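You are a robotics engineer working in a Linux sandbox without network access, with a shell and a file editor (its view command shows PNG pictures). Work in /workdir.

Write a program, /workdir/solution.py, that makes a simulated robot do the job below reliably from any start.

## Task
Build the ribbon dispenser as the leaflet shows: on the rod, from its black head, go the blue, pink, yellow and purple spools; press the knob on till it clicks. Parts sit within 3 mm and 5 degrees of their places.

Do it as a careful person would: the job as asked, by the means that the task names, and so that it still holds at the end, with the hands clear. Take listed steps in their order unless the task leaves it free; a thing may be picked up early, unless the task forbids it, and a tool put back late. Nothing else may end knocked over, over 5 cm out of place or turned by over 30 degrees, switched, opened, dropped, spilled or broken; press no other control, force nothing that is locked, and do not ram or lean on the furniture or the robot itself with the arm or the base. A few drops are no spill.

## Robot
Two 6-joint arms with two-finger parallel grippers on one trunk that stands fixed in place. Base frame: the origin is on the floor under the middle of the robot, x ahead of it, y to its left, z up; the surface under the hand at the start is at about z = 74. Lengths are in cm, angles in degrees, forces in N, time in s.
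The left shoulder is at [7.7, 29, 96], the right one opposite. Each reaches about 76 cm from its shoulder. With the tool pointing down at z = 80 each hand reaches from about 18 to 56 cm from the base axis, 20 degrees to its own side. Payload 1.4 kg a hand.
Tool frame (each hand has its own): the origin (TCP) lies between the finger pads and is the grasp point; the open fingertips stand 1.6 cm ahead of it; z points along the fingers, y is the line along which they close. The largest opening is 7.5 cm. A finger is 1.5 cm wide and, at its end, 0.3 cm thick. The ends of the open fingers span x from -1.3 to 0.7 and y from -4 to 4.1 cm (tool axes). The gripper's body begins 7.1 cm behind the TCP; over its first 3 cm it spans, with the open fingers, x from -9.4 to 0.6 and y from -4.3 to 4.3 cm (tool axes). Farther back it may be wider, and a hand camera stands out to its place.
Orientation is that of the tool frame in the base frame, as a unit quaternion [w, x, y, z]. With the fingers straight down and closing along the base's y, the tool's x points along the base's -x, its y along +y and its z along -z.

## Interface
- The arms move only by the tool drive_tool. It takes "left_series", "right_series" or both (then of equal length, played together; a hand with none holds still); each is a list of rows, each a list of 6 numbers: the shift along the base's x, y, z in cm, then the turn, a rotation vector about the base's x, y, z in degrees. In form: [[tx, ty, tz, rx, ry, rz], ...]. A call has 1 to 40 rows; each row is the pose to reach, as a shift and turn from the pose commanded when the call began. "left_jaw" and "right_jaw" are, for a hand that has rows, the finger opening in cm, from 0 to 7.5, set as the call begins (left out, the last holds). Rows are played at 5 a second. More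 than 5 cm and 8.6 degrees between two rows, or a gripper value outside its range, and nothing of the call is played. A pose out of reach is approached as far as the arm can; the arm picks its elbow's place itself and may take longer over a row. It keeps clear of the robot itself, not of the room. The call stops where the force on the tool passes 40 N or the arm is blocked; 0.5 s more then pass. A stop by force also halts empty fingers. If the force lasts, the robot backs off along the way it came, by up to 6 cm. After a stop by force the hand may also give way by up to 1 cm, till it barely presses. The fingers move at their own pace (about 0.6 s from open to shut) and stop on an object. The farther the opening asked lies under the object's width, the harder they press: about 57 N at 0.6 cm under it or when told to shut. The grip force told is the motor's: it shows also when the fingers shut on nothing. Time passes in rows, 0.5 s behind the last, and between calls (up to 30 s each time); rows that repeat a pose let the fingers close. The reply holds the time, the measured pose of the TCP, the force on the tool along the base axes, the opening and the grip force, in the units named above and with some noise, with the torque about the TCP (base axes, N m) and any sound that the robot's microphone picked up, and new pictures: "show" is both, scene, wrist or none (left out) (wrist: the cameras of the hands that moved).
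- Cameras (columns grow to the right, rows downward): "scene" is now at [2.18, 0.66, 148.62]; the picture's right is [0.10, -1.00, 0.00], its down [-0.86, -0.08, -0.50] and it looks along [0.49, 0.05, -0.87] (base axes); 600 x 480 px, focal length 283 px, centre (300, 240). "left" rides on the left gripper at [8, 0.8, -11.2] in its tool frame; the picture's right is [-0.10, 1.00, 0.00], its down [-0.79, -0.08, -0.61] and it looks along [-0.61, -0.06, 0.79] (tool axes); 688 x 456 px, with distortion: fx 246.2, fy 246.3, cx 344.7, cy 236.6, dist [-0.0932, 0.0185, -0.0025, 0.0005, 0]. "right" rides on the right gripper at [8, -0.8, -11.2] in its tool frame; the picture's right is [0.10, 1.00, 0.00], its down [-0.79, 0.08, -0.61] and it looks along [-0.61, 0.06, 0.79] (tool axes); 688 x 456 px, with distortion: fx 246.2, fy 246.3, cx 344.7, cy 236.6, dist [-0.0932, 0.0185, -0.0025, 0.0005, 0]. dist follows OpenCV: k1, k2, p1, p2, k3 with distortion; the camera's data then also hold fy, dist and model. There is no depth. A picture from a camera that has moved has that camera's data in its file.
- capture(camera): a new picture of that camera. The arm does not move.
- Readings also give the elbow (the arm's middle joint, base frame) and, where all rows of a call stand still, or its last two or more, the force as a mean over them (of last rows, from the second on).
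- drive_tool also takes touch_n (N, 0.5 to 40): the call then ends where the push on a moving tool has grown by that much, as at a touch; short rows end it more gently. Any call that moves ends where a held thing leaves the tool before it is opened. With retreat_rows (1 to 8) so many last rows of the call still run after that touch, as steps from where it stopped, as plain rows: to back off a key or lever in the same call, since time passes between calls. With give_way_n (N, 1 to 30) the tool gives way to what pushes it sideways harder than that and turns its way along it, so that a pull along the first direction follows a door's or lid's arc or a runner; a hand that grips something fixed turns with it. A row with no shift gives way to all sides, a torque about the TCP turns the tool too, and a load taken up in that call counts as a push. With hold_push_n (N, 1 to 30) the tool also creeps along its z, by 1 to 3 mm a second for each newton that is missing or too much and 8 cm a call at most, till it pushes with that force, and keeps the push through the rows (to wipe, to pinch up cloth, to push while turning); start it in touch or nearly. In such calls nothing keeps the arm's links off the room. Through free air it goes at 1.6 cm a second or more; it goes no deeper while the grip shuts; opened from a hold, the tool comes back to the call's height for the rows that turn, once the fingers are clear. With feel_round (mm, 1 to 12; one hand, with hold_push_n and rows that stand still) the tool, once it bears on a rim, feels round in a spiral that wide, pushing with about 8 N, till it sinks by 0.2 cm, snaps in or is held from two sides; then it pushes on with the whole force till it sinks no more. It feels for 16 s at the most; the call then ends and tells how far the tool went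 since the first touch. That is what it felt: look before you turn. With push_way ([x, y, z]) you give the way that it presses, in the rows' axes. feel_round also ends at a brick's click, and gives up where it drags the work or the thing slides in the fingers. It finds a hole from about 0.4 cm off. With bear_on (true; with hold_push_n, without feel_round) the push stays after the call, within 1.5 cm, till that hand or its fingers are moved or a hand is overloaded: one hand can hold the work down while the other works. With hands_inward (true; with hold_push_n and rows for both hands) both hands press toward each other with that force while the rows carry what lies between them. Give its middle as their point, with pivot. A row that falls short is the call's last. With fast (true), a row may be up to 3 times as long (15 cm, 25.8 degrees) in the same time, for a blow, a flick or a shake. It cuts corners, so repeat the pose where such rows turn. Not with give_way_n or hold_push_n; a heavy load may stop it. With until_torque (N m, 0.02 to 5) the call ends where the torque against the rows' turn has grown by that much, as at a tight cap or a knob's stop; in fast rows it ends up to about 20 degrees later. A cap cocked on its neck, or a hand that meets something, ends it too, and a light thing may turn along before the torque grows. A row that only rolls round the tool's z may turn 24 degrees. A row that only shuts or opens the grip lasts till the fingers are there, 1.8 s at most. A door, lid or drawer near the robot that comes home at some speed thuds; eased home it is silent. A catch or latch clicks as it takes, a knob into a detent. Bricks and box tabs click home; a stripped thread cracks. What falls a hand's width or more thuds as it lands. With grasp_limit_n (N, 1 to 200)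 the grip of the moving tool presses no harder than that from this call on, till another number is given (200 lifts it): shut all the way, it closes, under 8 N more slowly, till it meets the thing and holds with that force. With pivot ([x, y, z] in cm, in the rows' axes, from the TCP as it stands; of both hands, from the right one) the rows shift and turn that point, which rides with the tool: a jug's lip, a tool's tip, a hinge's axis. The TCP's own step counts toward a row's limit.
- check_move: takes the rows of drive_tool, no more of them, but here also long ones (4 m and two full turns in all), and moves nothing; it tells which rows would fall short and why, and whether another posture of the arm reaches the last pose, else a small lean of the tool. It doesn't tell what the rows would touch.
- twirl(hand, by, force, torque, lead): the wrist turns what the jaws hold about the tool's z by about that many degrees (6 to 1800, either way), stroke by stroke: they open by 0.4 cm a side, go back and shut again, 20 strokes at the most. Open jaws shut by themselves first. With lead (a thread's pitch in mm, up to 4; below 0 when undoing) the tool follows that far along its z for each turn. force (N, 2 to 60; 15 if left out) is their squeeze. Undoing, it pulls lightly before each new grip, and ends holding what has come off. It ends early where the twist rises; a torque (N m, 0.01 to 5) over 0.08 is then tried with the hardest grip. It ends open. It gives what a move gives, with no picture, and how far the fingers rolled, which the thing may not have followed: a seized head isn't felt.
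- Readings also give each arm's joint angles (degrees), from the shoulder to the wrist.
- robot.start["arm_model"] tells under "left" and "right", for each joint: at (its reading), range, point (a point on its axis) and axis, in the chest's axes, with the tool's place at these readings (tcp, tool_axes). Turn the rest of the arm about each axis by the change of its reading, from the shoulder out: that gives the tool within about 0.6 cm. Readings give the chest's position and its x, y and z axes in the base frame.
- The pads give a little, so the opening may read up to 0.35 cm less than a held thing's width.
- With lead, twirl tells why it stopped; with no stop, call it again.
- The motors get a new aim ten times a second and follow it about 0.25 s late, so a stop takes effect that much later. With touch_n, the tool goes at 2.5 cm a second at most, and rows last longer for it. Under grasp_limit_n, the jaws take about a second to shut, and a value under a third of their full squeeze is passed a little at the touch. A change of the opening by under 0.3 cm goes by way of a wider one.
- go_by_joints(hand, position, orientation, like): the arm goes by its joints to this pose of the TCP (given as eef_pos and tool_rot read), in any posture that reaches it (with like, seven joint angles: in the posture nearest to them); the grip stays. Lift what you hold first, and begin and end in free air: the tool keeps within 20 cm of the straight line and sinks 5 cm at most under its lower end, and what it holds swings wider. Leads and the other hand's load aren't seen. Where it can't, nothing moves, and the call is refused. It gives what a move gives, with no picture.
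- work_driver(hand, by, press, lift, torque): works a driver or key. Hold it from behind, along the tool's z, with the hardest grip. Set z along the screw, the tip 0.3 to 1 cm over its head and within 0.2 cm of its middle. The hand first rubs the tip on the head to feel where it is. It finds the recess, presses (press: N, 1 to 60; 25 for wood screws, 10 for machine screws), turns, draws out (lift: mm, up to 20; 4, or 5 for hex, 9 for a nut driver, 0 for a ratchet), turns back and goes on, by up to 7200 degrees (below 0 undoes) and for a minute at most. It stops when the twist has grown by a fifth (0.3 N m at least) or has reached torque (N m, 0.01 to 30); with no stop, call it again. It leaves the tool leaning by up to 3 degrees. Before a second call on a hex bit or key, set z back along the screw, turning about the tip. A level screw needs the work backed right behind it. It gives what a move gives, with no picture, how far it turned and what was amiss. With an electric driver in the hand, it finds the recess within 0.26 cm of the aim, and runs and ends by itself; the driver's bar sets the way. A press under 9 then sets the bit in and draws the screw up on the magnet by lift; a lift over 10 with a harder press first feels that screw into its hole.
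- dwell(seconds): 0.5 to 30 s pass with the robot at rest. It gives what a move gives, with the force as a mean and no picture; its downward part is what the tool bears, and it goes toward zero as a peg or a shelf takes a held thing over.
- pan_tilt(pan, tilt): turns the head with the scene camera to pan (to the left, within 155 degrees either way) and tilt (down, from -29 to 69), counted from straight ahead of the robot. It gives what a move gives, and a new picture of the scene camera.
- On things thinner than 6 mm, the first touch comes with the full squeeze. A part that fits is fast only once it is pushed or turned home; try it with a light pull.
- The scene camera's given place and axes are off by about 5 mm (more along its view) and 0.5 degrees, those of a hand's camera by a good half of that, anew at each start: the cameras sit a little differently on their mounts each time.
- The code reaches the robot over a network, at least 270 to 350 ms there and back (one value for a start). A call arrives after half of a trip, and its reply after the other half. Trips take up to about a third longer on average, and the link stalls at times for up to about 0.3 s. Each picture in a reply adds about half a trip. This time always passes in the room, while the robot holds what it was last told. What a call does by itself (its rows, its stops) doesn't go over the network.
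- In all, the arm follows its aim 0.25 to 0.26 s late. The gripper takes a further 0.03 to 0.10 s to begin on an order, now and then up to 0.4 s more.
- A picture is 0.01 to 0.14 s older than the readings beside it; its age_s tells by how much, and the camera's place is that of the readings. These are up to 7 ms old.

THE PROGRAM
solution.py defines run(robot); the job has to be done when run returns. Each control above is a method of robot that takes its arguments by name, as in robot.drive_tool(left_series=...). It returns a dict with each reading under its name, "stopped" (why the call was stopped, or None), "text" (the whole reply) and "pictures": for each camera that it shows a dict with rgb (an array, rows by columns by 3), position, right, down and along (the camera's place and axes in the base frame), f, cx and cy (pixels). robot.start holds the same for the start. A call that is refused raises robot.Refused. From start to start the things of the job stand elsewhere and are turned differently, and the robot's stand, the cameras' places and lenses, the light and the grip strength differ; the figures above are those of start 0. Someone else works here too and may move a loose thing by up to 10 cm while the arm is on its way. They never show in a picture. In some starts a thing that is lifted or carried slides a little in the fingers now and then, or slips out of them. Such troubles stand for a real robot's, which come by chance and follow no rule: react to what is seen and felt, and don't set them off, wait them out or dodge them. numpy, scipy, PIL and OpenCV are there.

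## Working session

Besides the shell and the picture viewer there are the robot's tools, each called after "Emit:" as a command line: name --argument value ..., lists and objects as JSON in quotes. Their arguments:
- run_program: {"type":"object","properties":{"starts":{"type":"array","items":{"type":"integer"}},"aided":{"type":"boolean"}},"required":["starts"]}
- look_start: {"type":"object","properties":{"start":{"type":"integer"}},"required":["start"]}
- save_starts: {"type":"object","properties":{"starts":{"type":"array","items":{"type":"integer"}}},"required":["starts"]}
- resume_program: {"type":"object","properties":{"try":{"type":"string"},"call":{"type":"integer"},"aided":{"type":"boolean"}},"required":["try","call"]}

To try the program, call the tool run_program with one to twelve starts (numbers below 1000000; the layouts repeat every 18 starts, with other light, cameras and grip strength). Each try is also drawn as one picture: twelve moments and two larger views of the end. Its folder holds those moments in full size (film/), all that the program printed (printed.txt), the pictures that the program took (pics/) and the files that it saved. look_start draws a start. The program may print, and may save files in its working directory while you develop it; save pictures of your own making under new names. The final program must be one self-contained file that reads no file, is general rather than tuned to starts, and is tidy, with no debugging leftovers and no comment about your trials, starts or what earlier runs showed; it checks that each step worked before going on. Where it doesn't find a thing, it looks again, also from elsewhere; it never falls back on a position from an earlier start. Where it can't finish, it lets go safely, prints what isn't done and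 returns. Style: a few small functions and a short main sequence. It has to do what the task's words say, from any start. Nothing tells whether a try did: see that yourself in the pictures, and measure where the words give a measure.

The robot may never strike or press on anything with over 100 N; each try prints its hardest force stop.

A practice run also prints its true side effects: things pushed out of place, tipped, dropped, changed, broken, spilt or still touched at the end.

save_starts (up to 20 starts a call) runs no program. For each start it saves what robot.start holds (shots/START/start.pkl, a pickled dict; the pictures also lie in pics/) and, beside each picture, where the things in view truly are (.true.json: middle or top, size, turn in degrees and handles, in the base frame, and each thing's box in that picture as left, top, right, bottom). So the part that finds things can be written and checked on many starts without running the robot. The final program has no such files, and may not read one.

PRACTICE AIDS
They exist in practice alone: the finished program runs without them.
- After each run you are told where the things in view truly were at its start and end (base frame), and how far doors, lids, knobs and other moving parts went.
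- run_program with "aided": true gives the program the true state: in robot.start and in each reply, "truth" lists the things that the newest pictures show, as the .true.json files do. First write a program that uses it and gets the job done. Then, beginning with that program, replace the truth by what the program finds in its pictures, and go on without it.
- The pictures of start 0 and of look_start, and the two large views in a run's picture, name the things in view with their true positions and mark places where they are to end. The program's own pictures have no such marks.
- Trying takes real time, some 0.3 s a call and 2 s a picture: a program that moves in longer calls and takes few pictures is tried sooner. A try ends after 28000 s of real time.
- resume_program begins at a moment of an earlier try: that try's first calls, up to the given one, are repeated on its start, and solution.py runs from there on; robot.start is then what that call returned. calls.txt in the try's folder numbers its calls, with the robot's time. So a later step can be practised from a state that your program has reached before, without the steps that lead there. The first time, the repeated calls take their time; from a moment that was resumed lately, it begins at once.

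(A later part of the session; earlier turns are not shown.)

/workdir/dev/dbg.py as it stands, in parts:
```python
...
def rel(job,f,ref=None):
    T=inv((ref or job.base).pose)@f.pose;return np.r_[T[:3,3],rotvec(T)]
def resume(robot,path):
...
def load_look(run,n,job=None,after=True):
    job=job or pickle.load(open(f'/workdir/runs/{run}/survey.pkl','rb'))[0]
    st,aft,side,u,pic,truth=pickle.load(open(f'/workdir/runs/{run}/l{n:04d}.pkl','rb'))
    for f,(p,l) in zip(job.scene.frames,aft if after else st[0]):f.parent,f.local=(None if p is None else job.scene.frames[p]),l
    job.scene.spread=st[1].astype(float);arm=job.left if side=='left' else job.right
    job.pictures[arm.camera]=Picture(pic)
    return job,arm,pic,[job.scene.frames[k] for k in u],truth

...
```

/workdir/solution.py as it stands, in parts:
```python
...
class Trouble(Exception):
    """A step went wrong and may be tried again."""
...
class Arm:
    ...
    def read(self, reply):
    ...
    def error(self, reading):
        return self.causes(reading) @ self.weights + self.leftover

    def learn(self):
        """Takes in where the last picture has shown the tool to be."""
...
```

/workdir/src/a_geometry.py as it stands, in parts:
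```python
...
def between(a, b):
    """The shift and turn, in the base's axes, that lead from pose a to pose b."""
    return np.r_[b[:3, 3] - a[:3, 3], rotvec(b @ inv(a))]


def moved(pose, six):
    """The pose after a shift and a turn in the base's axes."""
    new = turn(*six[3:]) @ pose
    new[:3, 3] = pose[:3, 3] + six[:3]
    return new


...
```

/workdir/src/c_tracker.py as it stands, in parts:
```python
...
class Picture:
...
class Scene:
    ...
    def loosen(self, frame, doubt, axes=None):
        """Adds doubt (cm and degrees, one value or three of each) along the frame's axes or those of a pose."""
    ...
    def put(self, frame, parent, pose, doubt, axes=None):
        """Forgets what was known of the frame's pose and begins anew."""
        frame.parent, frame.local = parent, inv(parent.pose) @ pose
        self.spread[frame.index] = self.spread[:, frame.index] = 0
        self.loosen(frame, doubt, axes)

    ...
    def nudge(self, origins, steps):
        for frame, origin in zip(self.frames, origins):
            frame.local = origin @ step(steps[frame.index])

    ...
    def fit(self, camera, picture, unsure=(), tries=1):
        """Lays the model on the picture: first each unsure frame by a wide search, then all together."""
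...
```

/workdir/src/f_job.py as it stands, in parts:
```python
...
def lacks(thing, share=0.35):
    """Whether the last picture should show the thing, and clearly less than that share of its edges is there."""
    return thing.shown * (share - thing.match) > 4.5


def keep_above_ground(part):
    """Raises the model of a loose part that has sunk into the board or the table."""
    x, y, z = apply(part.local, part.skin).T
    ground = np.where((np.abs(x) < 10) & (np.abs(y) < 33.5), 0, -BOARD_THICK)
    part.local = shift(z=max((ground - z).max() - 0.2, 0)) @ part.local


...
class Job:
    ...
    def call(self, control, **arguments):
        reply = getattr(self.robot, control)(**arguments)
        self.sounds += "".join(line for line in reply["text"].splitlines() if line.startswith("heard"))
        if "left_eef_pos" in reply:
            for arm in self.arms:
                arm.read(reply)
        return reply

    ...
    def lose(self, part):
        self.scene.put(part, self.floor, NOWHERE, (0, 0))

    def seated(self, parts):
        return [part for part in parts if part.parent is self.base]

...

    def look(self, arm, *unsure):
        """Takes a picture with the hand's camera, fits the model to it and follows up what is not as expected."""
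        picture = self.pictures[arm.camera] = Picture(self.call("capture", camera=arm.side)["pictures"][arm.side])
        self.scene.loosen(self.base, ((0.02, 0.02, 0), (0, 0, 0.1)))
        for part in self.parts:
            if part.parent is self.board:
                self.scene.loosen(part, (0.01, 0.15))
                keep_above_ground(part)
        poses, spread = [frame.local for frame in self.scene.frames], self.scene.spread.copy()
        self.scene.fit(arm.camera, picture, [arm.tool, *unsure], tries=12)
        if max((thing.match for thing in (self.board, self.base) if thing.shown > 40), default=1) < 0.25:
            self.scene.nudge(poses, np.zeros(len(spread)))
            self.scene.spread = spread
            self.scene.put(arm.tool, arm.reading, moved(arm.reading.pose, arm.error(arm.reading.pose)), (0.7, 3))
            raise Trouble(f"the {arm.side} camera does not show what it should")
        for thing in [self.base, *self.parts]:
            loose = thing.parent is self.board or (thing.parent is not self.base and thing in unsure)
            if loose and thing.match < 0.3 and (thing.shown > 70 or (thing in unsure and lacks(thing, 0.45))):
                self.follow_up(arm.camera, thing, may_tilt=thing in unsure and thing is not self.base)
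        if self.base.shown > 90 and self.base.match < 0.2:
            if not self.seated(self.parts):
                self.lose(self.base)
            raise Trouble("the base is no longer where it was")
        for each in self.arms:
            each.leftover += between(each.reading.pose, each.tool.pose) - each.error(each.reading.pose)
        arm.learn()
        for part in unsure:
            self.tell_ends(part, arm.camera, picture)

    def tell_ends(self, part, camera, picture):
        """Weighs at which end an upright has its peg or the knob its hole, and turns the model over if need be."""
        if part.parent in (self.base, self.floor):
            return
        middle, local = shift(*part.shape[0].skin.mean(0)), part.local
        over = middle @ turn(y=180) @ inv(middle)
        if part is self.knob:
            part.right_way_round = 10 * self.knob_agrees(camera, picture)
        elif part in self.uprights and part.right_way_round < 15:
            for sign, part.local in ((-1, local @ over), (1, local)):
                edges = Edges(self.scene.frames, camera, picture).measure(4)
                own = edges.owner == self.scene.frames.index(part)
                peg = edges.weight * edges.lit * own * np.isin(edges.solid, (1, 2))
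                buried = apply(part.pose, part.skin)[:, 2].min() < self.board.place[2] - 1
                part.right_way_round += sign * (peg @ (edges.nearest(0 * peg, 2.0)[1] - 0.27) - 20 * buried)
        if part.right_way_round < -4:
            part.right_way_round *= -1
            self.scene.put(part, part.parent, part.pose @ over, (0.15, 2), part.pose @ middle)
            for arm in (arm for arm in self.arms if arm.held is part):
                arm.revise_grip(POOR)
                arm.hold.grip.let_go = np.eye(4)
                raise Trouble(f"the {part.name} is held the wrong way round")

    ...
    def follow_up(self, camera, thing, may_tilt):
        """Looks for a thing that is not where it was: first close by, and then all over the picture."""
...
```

View /workdir/v.png

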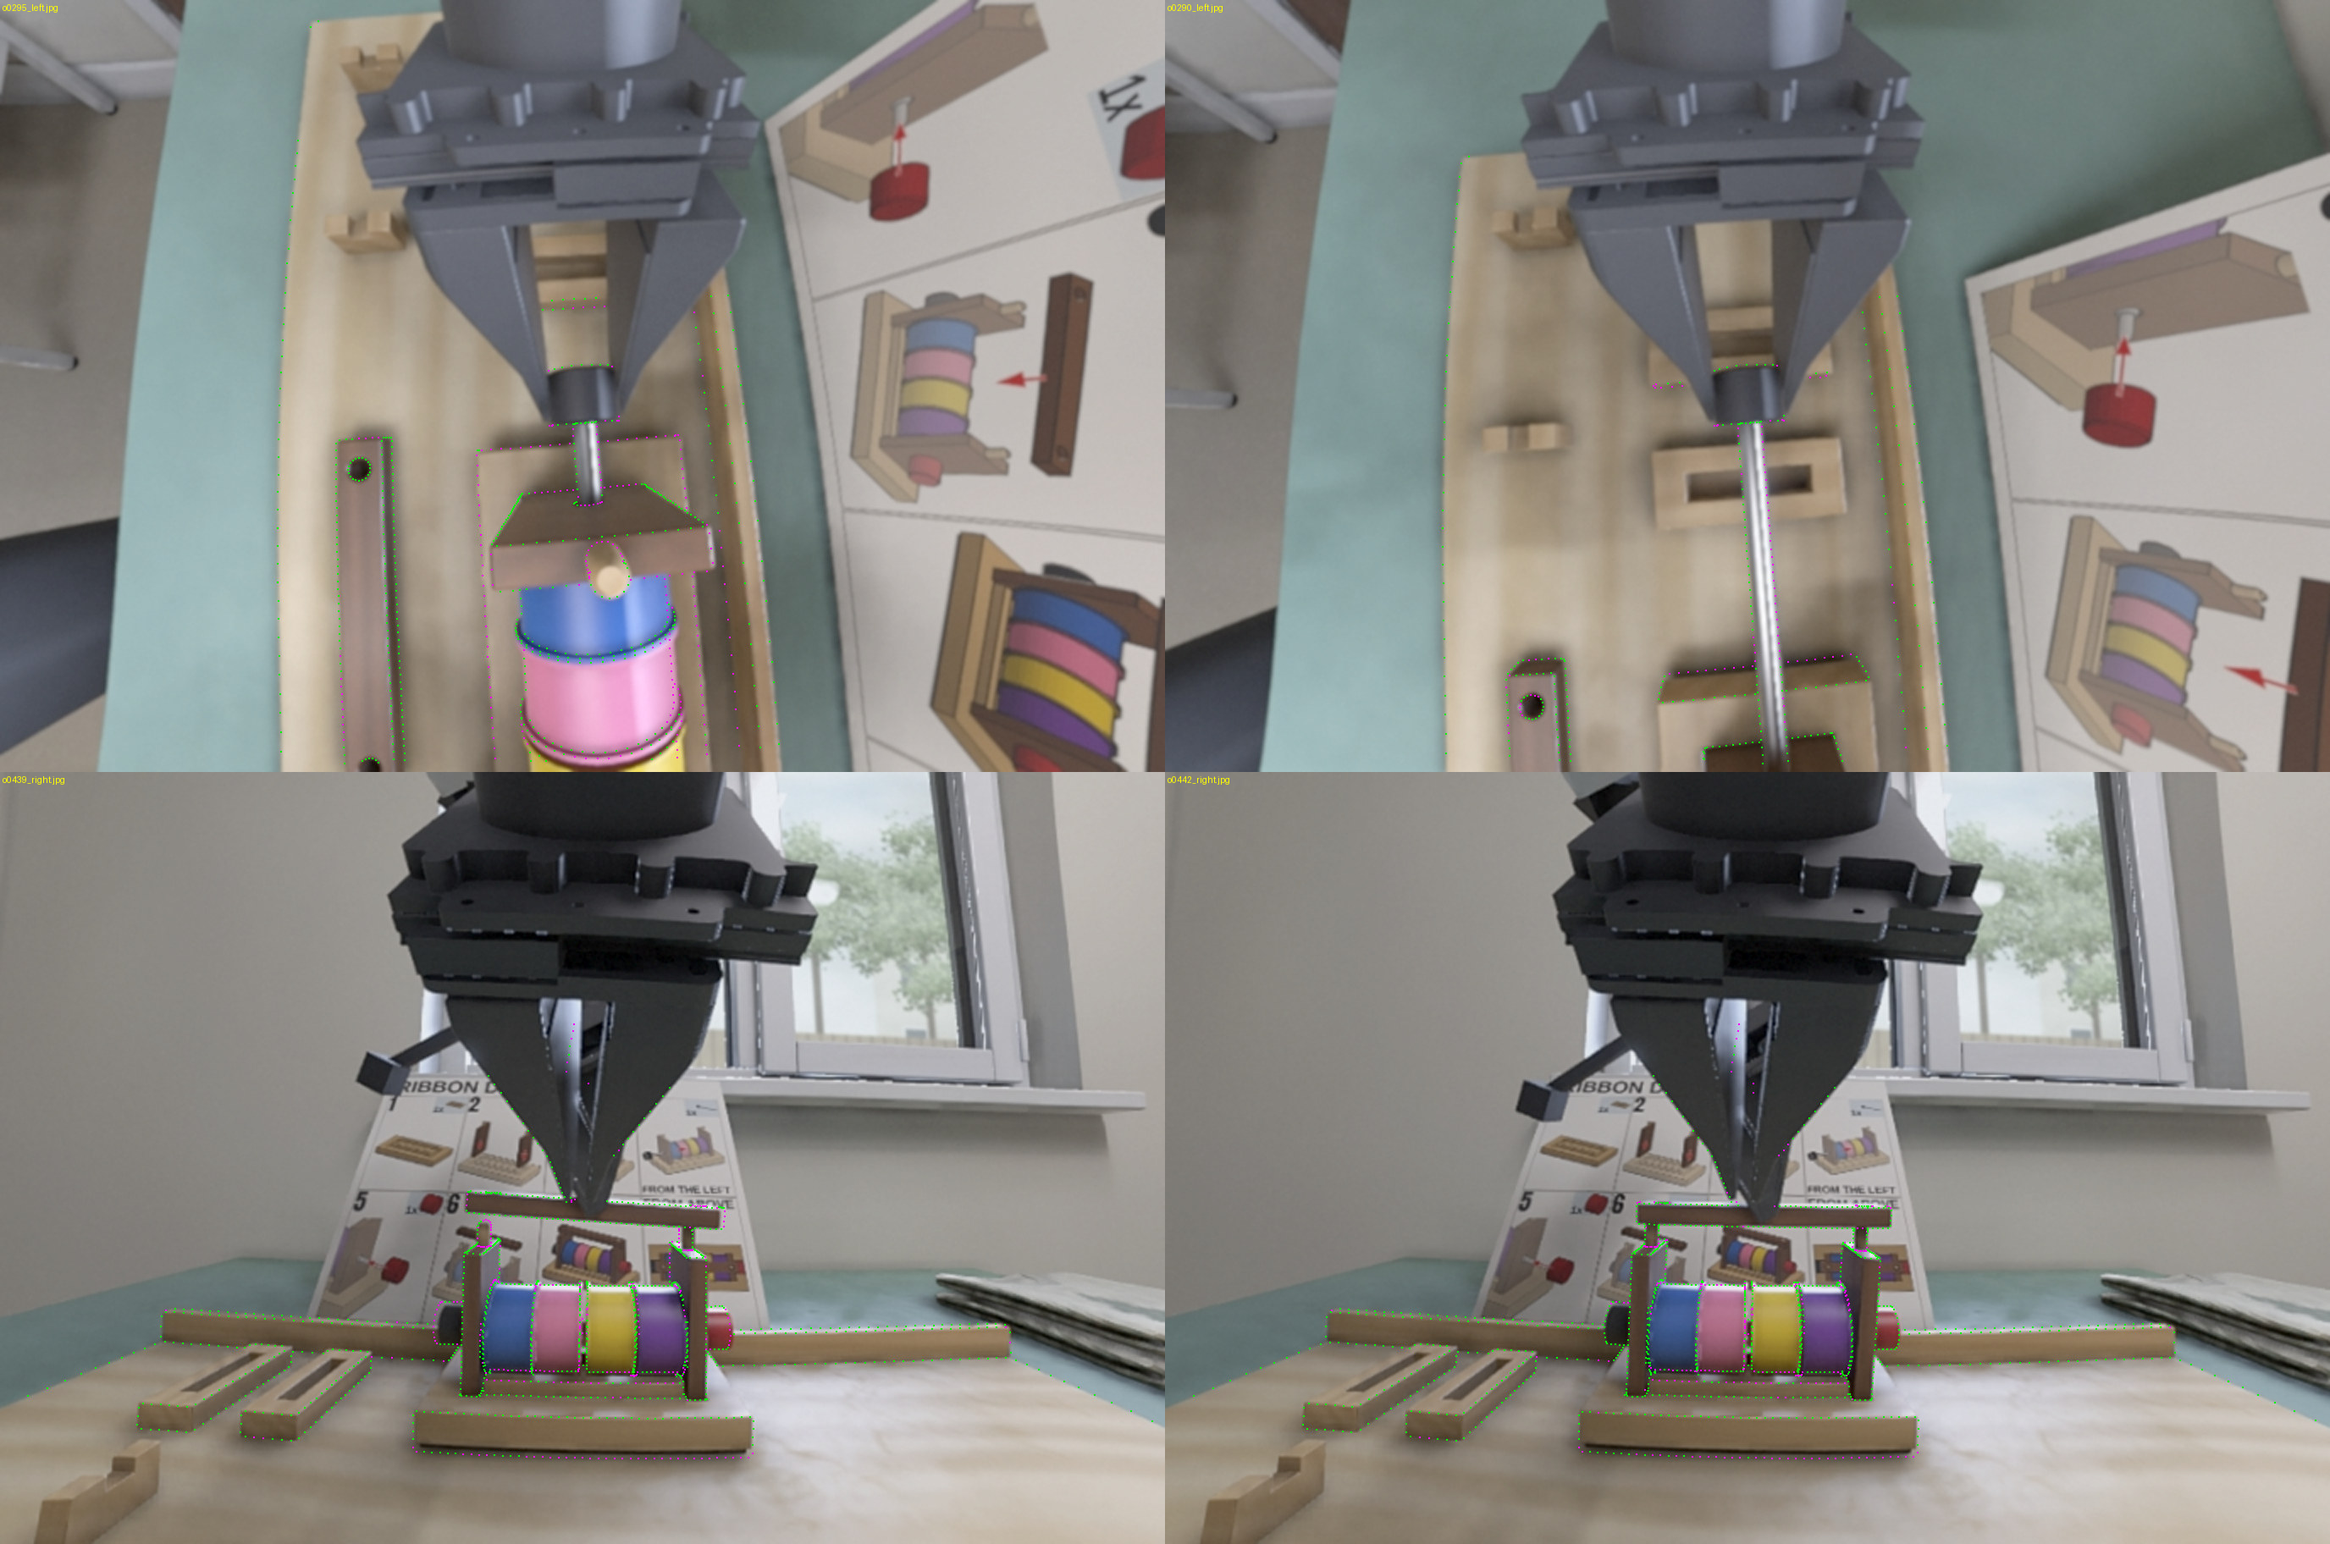

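```bash
cd /workdir; python3 - <<'E'
p='src/f_job.py';t=open(p).read()
a=t.index("    def look(self, arm, *unsure):");b=t.index("    def tell_ends(")
new='''    def look(self, arm, *unsure):
        """Takes a picture with the hand's camera, fits the model to it and follows up what is not as expected."""
        picture = self.pictures[arm.camera] = Picture(self.call("capture", camera=arm.side)["pictures"][arm.side])
        self.scene.loosen(self.base, ((0.02, 0.02, 0), (0, 0, 0.1)))
        for part in self.parts:
            if part.parent is self.board:
                self.scene.loosen(part, (0.01, 0.15))
                keep_above_ground(part)
        self.take_in(arm, picture, unsure)
        self.notice_changes(arm.camera, unsure)
        for each in self.arms:
            each.leftover += between(each.reading.pose, each.tool.pose) - each.error(each.reading.pose)
        arm.learn()
        for part in unsure:
            self.tell_ends(part, arm.camera, picture)

    def take_in(self, arm, picture, unsure):
        """Fits the model to the picture, and undoes that if neither the board nor the base is then met."""
        poses, spread = [frame.local for frame in self.scene.frames], self.scene.spread.copy()
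        self.scene.fit(arm.camera, picture, [arm.tool, *unsure], tries=12)
        if max((thing.match for thing in (self.board, self.base) if thing.shown > 40), default=1) < 0.25:
            self.scene.nudge(poses, np.zeros(len(spread)))
            self.scene.spread = spread
            self.scene.put(arm.tool, arm.reading, moved(arm.reading.pose, arm.error(arm.reading.pose)), (0.7, 3))
            raise Trouble(f"the {arm.side} camera does not show what it should")

    def notice_changes(self, camera, unsure):
        """Follows up things that are not where they were. A part seen in the base vouches for the base."""
        vouched = any(part.shown > 60 and part.match > 0.38 for part in self.seated(self.parts))
        for thing in self.parts if vouched else [self.base, *self.parts]:
            loose = thing.parent is self.board or (thing.parent is not self.base and thing in unsure)
            if loose and thing.match < 0.3 and (thing.shown > 70 or (thing in unsure and lacks(thing, 0.45))):
                self.follow_up(camera, thing, may_tilt=thing in unsure and thing is not self.base)
        if not vouched and self.base.shown > 90 and self.base.match < 0.2:
            if not self.seated(self.parts):
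                self.lose(self.base)
            raise Trouble("the base is no longer where it was")

'''
open(p,'w').write(t[:a]+new+t[b:])
E
cat > /tmp/d.py <<'E'
import sys,glob,re,resource;sys.path.insert(0,'/workdir/dev')
from dbg import *
run='047_start2007'
job=resume(None,f'runs/{run}/tr295.pkl')
import os;os.chdir('/tmp')
for n in (290,294,295):
    job,arm,pic,u,_=load_look(run,n,job,after=False)
    class R:
        def capture(s,camera):return dict(text='',pictures={camera:pic})
    job.robot=R();job.look(arm,*u);print(rel(job,job.base,job.board),[(p.name[:3],round(p.shown),round(p.match,2)) for p in job.seated(job.parts)])
E
python3 /tmp/d.py; dev/build; awk 'length>120' solution.py; cat src/a_geometry.py src/b_shapes.py; sed -n 1,120p src/c_tracker.py
```

```text
  [296] look l [ 0.02  0.02 -0.01 -0.08  0.08  0.02] boar 122/0.70 base 48/0.78 base 48/0.78 upri 0/0.00 upri 9/0.74
[ 3.46 -0.04 -0.    0.03 -0.08 -0.05] [('upr', 0, np.float64(0.0)), ('upr', 9, np.float64(0.74)), ('blu', 0, np.float64(0.0)), ('pin', 0, np.float64(0.0)), ('yel', 0, np.float64(0.0)), ('pur', 0, np.float64(0.0))]
  [297] look r [-0.   -0.03  0.02 -0.07  0.06 -0.08] boar 145/0.71 base 162/0.56 base 162/0.56 upri 71/0.68 upri 69/0.58
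[ 3.5  -0.1  -0.    0.03 -0.07  0.04] [('upr', 71, np.float64(0.68)), ('upr', 69, np.float64(0.58)), ('blu', 57, np.float64(0.58)), ('pin', 53, np.float64(0.64)), ('yel', 48, np.float64(0.47)), ('pur', 28, np.float64(0.66))]
  [298] look l [-0.04 -0.09 -0.05  0.28  0.2   0.03] boar 125/0.59 base 12/0.24 base 12/0.24 upri 0/0.00 upri 103/0.51
[ 3.48 -0.05 -0.    0.03 -0.07  0.1 ] [('upr', 0, np.float64(0.0)), ('upr', 103, np.float64(0.51)), ('blu', 57, np.float64(0.77)), ('pin', 90, np.float64(0.66)), ('yel', 23, np.float64(0.42)), ('pur', 0, np.float64(0.0))]
1999 lines
"""Builds the ribbon dispenser in the leaflet's order: uprights, spools, rod, knob and handle.

A model of the kit and of both hands is fitted to the edges in every picture. Grips and ways are chosen on
that model, and each part is steered to its place and checked there. The main sequence is run(), at the end.
Lengths are in cm, angles in degrees, poses are 4 x 4 matrices.
"""
import collections
import contextlib
import itertools
import re

import cv2
import numpy as np
from numpy.linalg import inv, norm
from scipy.spatial import ConvexHull
from scipy.spatial.distance import cdist
from scipy.spatial.transform import Rotation

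X, Y, Z = np.eye(3)


# ---------------------------------------------------------------- poses and solids

def shift(x=0.0, y=0.0, z=0.0):
    pose = np.eye(4)
    pose[:3, 3] = x, y, z
    return pose


def turn(x=0.0, y=0.0, z=0.0):
    pose = np.eye(4)
    pose[:3, :3] = cv2.Rodrigues(np.radians([x, y, z]))[0]
    return pose


def step(six):
    """The pose made of a shift and a rotation vector."""
    return shift(*six[:3]) @ turn(*six[3:])


def pose_of(place, axes):
    pose = shift(*place)
    pose[:3, :3] = Rotation.from_matrix(np.transpose(axes)).as_matrix()
    return pose


def rotvec(pose):
    return Rotation.from_matrix(pose[:3, :3]).as_rotvec(degrees=True)


def between(a, b):
    """The shift and turn, in the base's axes, that lead from pose a to pose b."""
    return np.r_[b[:3, 3] - a[:3, 3], rotvec(b @ inv(a))]


def moved(pose, six):
    """The pose after a shift and a turn in the base's axes."""
    new = turn(*six[3:]) @ pose
    new[:3, 3] = pose[:3, 3] + six[:3]
    return new


def apply(pose, points):
    return np.asarray(points) @ pose[:3, :3].T + pose[:3, 3]


def unit(v):
    return v / (norm(v, axis=-1, keepdims=True) + 1e-12)


def angle(a, b):
    return np.degrees(np.arccos(np.clip(unit(a) @ unit(b), -1, 1)))


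class Hull:
    """A convex solid with flat faces."""

    def __init__(self, corners, paint, spacing=0.3):
        corners = np.array(corners, float)
        hull = ConvexHull(corners)
        self.paint = paint
        self.planes = np.unique(hull.equations.round(6) + 0.0, axis=0)
        on = np.abs(corners @ self.planes[:, :3].T + self.planes[:, 3]) < 1e-4
        rows = []
        for i, j in itertools.combinations(sorted(hull.vertices), 2):
            faces = np.flatnonzero(on[i] & on[j])
            if len(faces) == 2:
                way = corners[j] - corners[i]
                count = int(norm(way) / spacing + 0.5)
                rows += [[*(corners[i] + way * (k + 0.5) / count), *unit(way), *faces] for k in range(count)]
        rows = np.array(rows)
        self.points, self.ways, self.faces = rows[:, :3], rows[:, 3:6], rows[:, 6:].astype(int)
        self.skin = np.vstack([corners, self.points])

    def distance(self, points):
        return (points @ self.planes[:, :3].T + self.planes[:, 3]).max(1)

    def hit(self, eye, rays):
        """How far along each ray the solid begins, and its normal there."""
        slope = rays @ self.planes[:, :3].T + 1e-12
        far = -(self.planes[:, :3] @ eye + self.planes[:, 3]) / slope
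        entries = np.where(slope < 0, far, -np.inf)
        enter, leave = entries.max(1), np.where(slope > 0, far, np.inf).min(1)
        return np.where((enter < leave) & (enter > 0), enter, np.inf), self.planes[entries.argmax(1), :3]

    def edges(self, eye):
        """Points on the edges that face the eye, and the edges' directions."""
        facing = (self.planes[:, :3] @ eye + self.planes[:, 3] > 0)[self.faces].any(1)
        return self.points[facing], self.ways[facing]


class Drum:
    """A cylinder that runs from low to high along one of its part's axes."""

    def __init__(self, radius, low, high, paint, axis=Z, at=(0, 0, 0)):
        self.radius, self.half, self.paint, self.axis = radius, (high - low) / 2, paint, axis
        self.middle = at + axis * (low + high) / 2
        phases = np.linspace(0, 2 * np.pi, max(20, int(radius * 20)), endpoint=False)[:, None]
        self.spokes = np.cos(phases) * np.roll(axis, 1) + np.sin(phases) * np.roll(axis, 2)
        self.spine = self.middle + np.arange(0.15 - self.half, self.half - 0.1, 0.25)[:, None] * axis
        levels = np.linspace(-self.half, self.half, int(self.half * 2) + 2)
        self.skin = np.vstack([self.middle + axis * level + radius * self.spokes[::2] for level in levels])

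    def distance(self, points):
        along = (points - self.middle) @ self.axis
        across = norm(points - self.middle - along[:, None] * self.axis, axis=1)
        return np.maximum(np.abs(along) - self.half, across - self.radius)

    def hit(self, eye, rays):
        level, slope = (eye - self.middle) @ self.axis, rays @ self.axis + 1e-12
        start, flat = eye - self.middle - level * self.axis, rays - slope[:, None] * self.axis
        a, b = (flat * flat).sum(1) + 1e-12, flat @ start
        root = np.sqrt(np.maximum(b * b - a * (start @ start - self.radius ** 2), 0))
        wall, cap = (-b - root) / a, -level / slope - self.half / np.abs(slope)
        enter = np.maximum(wall, cap)
        leave = np.minimum((root - b) / a, cap + 2 * self.half / np.abs(slope))
        normals = np.where((wall > cap)[:, None], unit(start + flat * wall[:, None]),
                           -np.sign(slope)[:, None] * self.axis)
        return np.where((enter < leave) & (enter > 0), enter, np.inf), normals

    def edges(self, eye):
        level = (eye - self.middle) @ self.axis
        flat = eye - self.middle - level * self.axis
        cos = min(self.radius / (norm(flat) + 1e-9), 1)
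        points, ways = [], []
        for side in (1, -1):
            near = (self.spokes @ flat > self.radius) & (self.half > 0.1)
            spokes = self.spokes[near | (side * level > self.half)]
            points.append(self.middle + side * self.half * self.axis + self.radius * spokes)
            ways.append(np.cross(spokes, self.axis))
            if cos < 1:
                flank = cos * unit(flat) + side * np.sqrt(1 - cos * cos) * np.cross(self.axis, unit(flat))
                points.append(self.spine + self.radius * flank)
                ways.append(np.tile(self.axis, (len(self.spine), 1)))
        return np.vstack(points), np.vstack(ways)


class Ball:
    def __init__(self, radius, middle, paint):
        self.radius, self.middle, self.paint = radius, middle, paint
        self.skin = middle + radius * np.vstack([np.eye(3), -np.eye(3)])

    def distance(self, points):
        return norm(points - self.middle, axis=1) - self.radius

    def hit(self, eye, rays):
        start = eye - self.middle
        a, b = (rays * rays).sum(1), rays @ start
        square = b * b - a * (start @ start - self.radius ** 2)
        enter = (-b - np.sqrt(np.abs(square))) / a
        return np.where((square > 0) & (enter > 0), enter, np.inf), unit(start + rays * enter[:, None])

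    def edges(self, eye):
        view = unit(eye - self.middle)
        side, phases = unit(np.cross(view, X + Y / 3)), np.linspace(0, 2 * np.pi, 16, endpoint=False)[:, None]
        spokes = np.cos(phases) * side + np.sin(phases) * np.cross(view, side)
        return self.middle + self.radius * spokes, np.cross(spokes, view)


def box(xs, ys, zs, paint, spacing=0.3):
    """A box; a single number stands for that far to both sides."""
    spans = [(-s, s) if np.isscalar(s) else s for s in (xs, ys, zs)]
    return Hull(list(itertools.product(*spans)), paint, spacing)
# ---------------------------------------------------------------- the kit and the hands

COLOURS = ("blue", "pink", "yellow", "purple")
PAINT = {"board": (165, 147, 120), "beech": (155, 129, 99), "walnut": (105, 75, 58), "slot": (95, 75, 52),
         "pit": (35, 28, 26), "white": (215, 212, 212), "steel": (150, 150, 150), "black": (42, 42, 44),
         "red": (162, 60, 58), "blue": (85, 110, 172), "pink": (197, 118, 143), "yellow": (195, 170, 76),
         "purple": (120, 84, 150), "table": (117, 145, 138)}
TABLE, BOARD_THICK = 74.0, 0.6
HOLDER_X, HOLDER_YS, ROD_REST = 3.5, (16.5, 22.5), (-5.8, 29.5, 2.0)
BASE_TOP, SLOT_Y, SLOT_FLOOR = 2.2, 6.1, 0.8
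UPRIGHT_TOP, PEG_TOP, HOLE_Z = 8.9, 10.4, 4.4
AXIS_Z, CRADLE_Z, SPOOL_WIDE, SPOOL_YS = SLOT_FLOOR + HOLE_Z, 5.12, 2.6, (4.2, 1.4, -1.4, -4.2)
HEAD_Y, HEAD, ROD_STEP, ROD_END, KNOB_Y, HANDLE_Z = 6.7, 1.8, 13.4, 14.5, -7.6, 10.3


def board_shape():
    """The origin is in the middle of the top; the ledge is at the far side."""
    solids = [box(10.5, 34, (-BOARD_THICK, 0), "board", 0.8), box((9.7, 10.5), 34, (0, 2.4), "beech", 0.8)]
    solids += [box((HOLDER_X - 4, HOLDER_X + 4), (y - 1.55, y + 1.55), (0, 1.35), "beech", 0.5) for y in HOLDER_YS]
    return solids + [box((-7.7, -4.3), (y - 0.5, y + 0.5), (0, 1.7), "unseen") for y in (19, 28)]


def base_shape():
    solids = [box(4.2, 8.5, (0.15, BASE_TOP), "beech", 0.4)]
    for side in (1, -1):
        solids.append(box((side * 1.5, side * 2.3), 5.4, (BASE_TOP, 3.0), "beech", 0.4))
        solids.append(box(2.56, (side * SLOT_Y - 0.55, side * SLOT_Y + 0.55), (BASE_TOP - 0.1, BASE_TOP + 0.005),
                          "slot", 0.25))
    return solids


def upright_shape():
    return [box(2.5, 0.5, (0, UPRIGHT_TOP), "walnut"), Drum(0.4, UPRIGHT_TOP, PEG_TOP - 0.4, "beech"),
            Ball(0.4, Z * (PEG_TOP - 0.4), "beech"), Drum(0.47, -0.505, 0.505, "bore", Y, Z * HOLE_Z)]


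def spool_shape(colour):
    return [Drum(2.38, -1.28, 1.28, colour), Drum(2.6, 1.28, 1.3, colour), Drum(2.6, -1.3, -1.28, colour),
            Drum(1.62, -1.305, 1.305, "white"), Drum(0.64, -1.31, 1.31, "pit")]


def rod_shape():
    """The origin is under the head; z runs to the tip."""
    return [Drum(1.19, -HEAD, 0, "black"), Drum(0.4, 0, ROD_STEP, "steel"),
            Drum(0.28, ROD_STEP, ROD_END - 0.28, "steel"), Ball(0.28, Z * (ROD_END - 0.28), "steel")]


def knob_shape():
    """The hole opens toward -z."""
    return [Drum(1.2, -0.9, 0.9, "red"), Drum(0.3, -0.905, 0, "pit")]


def handle_shape():
    return [box(1.0, 7.4, 0.6, "walnut")] + [Drum(0.48, -0.605, 0.605, "bore", Z, Y * y) for y in (SLOT_Y, -SLOT_Y)]


def finger_shape(side):
    """The origin is on the pad."""
    tip = [(0.6, 0, 1.6), (-0.6, 0, 1.7), (0.6, 0.14, 1.6), (-0.6, 0.14, 1.7)]
    waist = [(0.63, 0, -1.0), (-2.63, 0, -1.0), (0.63, 0.62, -1.0), (-2.63, 0.62, -1.0)]
    knuckle = [(0.7, 0, -4.7), (-5.5, 0, -4.7), (0.7, 2.04, -4.7), (-5.5, 2.04, -4.7)]
    brace = [(-5.7, 0, -3.2), (-5.7, 1.2, -3.2), (-5.7, 0, -6.6), (-5.7, 2.4, -6.6), (-5.7, 2.4, -4.7)]
    heel = [(-9.9, y, z) for y in (0, 0.8) for z in (-4.7, -6.6)]
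    pieces = [(tip + waist, "black", 0.3), (waist + knuckle, "black", 0.3), (tip[1::2] + brace, "air", 0.6),
              (brace + heel, "air", 0.8)]
    return ([Hull(np.array(corners) * (1, side, 1), *look) for corners, *look in pieces]
            + [box((-6.4, 0.8), (0, side * 2.4), (-6.6, -4.6), "unseen", 0.8)])


def palm_shape(camera):
    """The gripper's body and motor, and the camera on its stalk."""
    cube = np.array(list(itertools.product((-1, 1), repeat=3)))
    stalk = np.vstack([apply(camera, -0.8 * Z) + 0.5 * cube, (-2, 0, -13) + 0.5 * cube])
    return [box((-9.4, 0.7), 4.7, (-9.6, -6.6), "unseen", 1.0), Drum(3.0, -20, -9.6, "unseen", Z, -4.4 * X),
            box((-2.4, 0.7), 4.7, (-6.6, -6.0), "unseen", 1.0),
            Hull(apply(camera, 1.3 * (cube - 0.6 * Z)), "air", 1.3), Hull(stalk, "air", 1.0)]


def surroundings_shape():
    """The table, and the room behind and beside the board that is left to other things."""
    behind = [(x, y, z) for x, z in ((12, 0), (20, 28), (40, 0), (40, 28)) for y in (-60, 60)]
    return [box(40, 70, (-5, -BOARD_THICK), "unseen", 20), Hull(behind, "air", 20),
            box(25, (-70, -38), (-1, 4.5), "air", 20)]
# ---------------------------------------------------------------- seeing

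class Frame:
    """A rigid thing whose pose is kept relative to its parent's."""

    def __init__(self, name, parent, local, shape, index):
        self.name, self.parent, self.local, self.shape = name, parent, local, shape
        self.index = np.arange(6 * index, 6 * index + 6)
        self.shown, self.match = 0, 0.0  # how much edge the last picture should show, and the share found
        self.home, self.twins, self.rests, self.grips, self.odd_grips, self.pinched = None, [], [], [], [], 0.0
        self.right_way_round = 0.0  # how much speaks against its two ends being mixed up
        self.skin = np.vstack([solid.skin for solid in shape] or [np.zeros((0, 3))])

    @property
    def pose(self):
        return self.local if self.parent is None else self.parent.pose @ self.local

    @property
    def place(self):
        return self.pose[:3, 3]

    def rides_on(self, other):
        return self is other or (self.parent is not None and self.parent.rides_on(other))


class Picture:
    def __init__(self, data):
        self.rgb = cv2.GaussianBlur(data["rgb"].astype(np.float32), (0, 0), 0.6)
        self.focal = np.array([data["f"], data.get("fy", data["f"])])
        self.centre = np.array([data["cx"], data["cy"]])
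        self.lens = np.array(data.get("dist", np.zeros(5)), float)

    def pixels(self, flat):
        """From the ideal image plane at distance 1 to pixels."""
        k1, k2, p1, p2, k3 = self.lens
        x, y = flat[..., 0], flat[..., 1]
        r = x * x + y * y
        gain = 1 + r * (k1 + r * (k2 + r * k3))
        bent = np.stack([x * gain + 2 * p1 * x * y + p2 * (r + 2 * x * x),
                         y * gain + 2 * p2 * x * y + p1 * (r + 2 * y * y)], -1)
        return bent * self.focal + self.centre

    def inside(self, flat):
        pixels = self.pixels(np.clip(flat, -3, 3))
        return ((pixels > 4) & (pixels < np.array(self.rgb.shape[1::-1]) - 5)).all(-1)

    def sample(self, flat):
        return cv2.remap(self.rgb, self.pixels(flat).astype(np.float32), None, cv2.INTER_LINEAR,
                         borderMode=cv2.BORDER_REPLICATE)


TINT = np.array([[0.2, 1, 0], [0.2, -1, 1], [0.2, 0, -1]])  # from log RGB to brightness and two hues


def cast(frames, eye, rays):
    """For each ray, how far it gets and the tint that it should meet (nan if unknown)."""
    depth, tint = np.full(len(rays), np.inf), np.full((len(rays), 3), np.nan)
    for frame in frames:
        pose = frame.pose
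        own_eye, own_rays = apply(inv(pose), eye), rays @ pose[:3, :3]
        ways = unit(own_rays)
        for solid in (solid for solid in frame.shape if solid.paint != "air"):
            low, high = solid.skin.min(0), solid.skin.max(0)
            middle = (low + high) / 2 - own_eye
            near = np.flatnonzero(middle @ middle - (ways @ middle) ** 2 < (norm(high - low) / 2 + 0.1) ** 2)
            far, normals = solid.hit(own_eye, own_rays[near])
            first = far < depth[near]
            light = 0.5 * (np.maximum(normals[first] @ pose[2, :3], -0.3) - 1)
            depth[near[first]] = far[first]
            tint[near[first]] = (np.log(PAINT.get(solid.paint, [np.nan] * 3)) + light[:, None]) @ TINT
    return depth, tint


class Edges:
    """The model's edges that a camera should see, each with the likeliest edges near it in the picture."""

    def __init__(self, frames, camera, picture, only=None):
        self.frames, self.camera, self.picture, self.focal = frames, camera, picture, picture.focal[0]
        pose = camera.pose
        self.eye, self.axes = pose[:3, 3], pose[:3, :3]
        rows = np.vstack([np.zeros((0, 8)), *self.outlines(only)])
        seen = (rows[:, :3] - self.eye) @ self.axes
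        keep = (seen[:, 2] > 1) & picture.inside(seen[:, :2] / np.maximum(seen[:, 2:], 1))
        rows, seen = rows[keep], seen[keep]
        flat, ways = seen[:, :2] / seen[:, 2:], rows[:, 3:6] @ self.axes
        along = ways[:, :2] - flat * ways[:, 2:]
        across = unit(along)[:, ::-1] * (1, -1)
        rays = np.vstack([np.c_[flat + across * off / self.focal, np.ones(len(flat))] for off in (0, 1.5, -1.5)])
        depth, tint = cast(frames, self.eye, rays @ self.axes.T)
        depth, tint = depth.reshape(3, -1), tint.reshape(3, -1, 3)
        keep = (depth[0] > seen[:, 2] - 0.06) & (depth.min(0) > seen[:, 2] - 1.0)
        keep &= ~(norm(tint[1] - tint[2], axis=1) < 0.12)
        self.points, self.owner, self.solid = rows[keep, :3], rows[keep, 6].astype(int), rows[keep, 7].astype(int)
        self.ways = rows[keep, 3:6]
        self.flat, self.across, self.depth = flat[keep], across[keep], seen[keep, 2]
        self.weight = np.minimum(norm(along[keep], axis=1) * 0.1 * self.focal / self.depth, 1)
        self.expected = np.nan_to_num(tint[1] - tint[2])[keep]
        self.offsets, self.quality = np.zeros((2, len(self.flat), 1))
        self.lit = np.ones(len(self.flat))  # an edge in deep shadow need not show

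    def outlines(self, only):
        """Rows of point, direction and owner; with only, of the frames that it moves against the camera."""
        for number, frame in enumerate(self.frames):
            if only and frame.rides_on(only) == self.camera.rides_on(only):
                continue
            if frame.name == "finger" and (frame.pinched or frame.parent is not self.camera.parent):
                continue
            pose = frame.pose
            for k, solid in enumerate(frame.shape):
                if solid.paint not in ("unseen", "air"):
                    points, ways = solid.edges(apply(inv(pose), self.eye))
                    yield np.c_[apply(pose, points), ways @ pose[:3, :3].T, np.tile((number, k), (len(points), 1))]

    def measure(self, reach):
        """Finds the offsets in pixels of the best colour steps across each edge, and how well they suit it."""
        if not len(self.flat):
            return self
        picture, expected = self.picture, self.expected
        offsets = np.arange(-reach - 2, reach + 3)
        line = self.flat[:, None] + self.across[:, None] * offsets[:, None] / self.focal
```

```bash
cd /workdir; cp solution.py dev/cand_048.py; grep -n "DEV\|open(\|truth\|pickle\|dbg" solution.py; head -8 solution.py
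```

```text
"""Builds the ribbon dispenser in the leaflet's order: uprights, spools, rod, knob and handle.

A model of the kit and of both hands is fitted to the edges in every picture. Grips and ways are chosen on
that model, and each part is steered to its place and checked there. The main sequence is run(), at the end.
Lengths are in cm, angles in degrees, poses are 4 x 4 matrices.
"""
import collections
import contextlib
```

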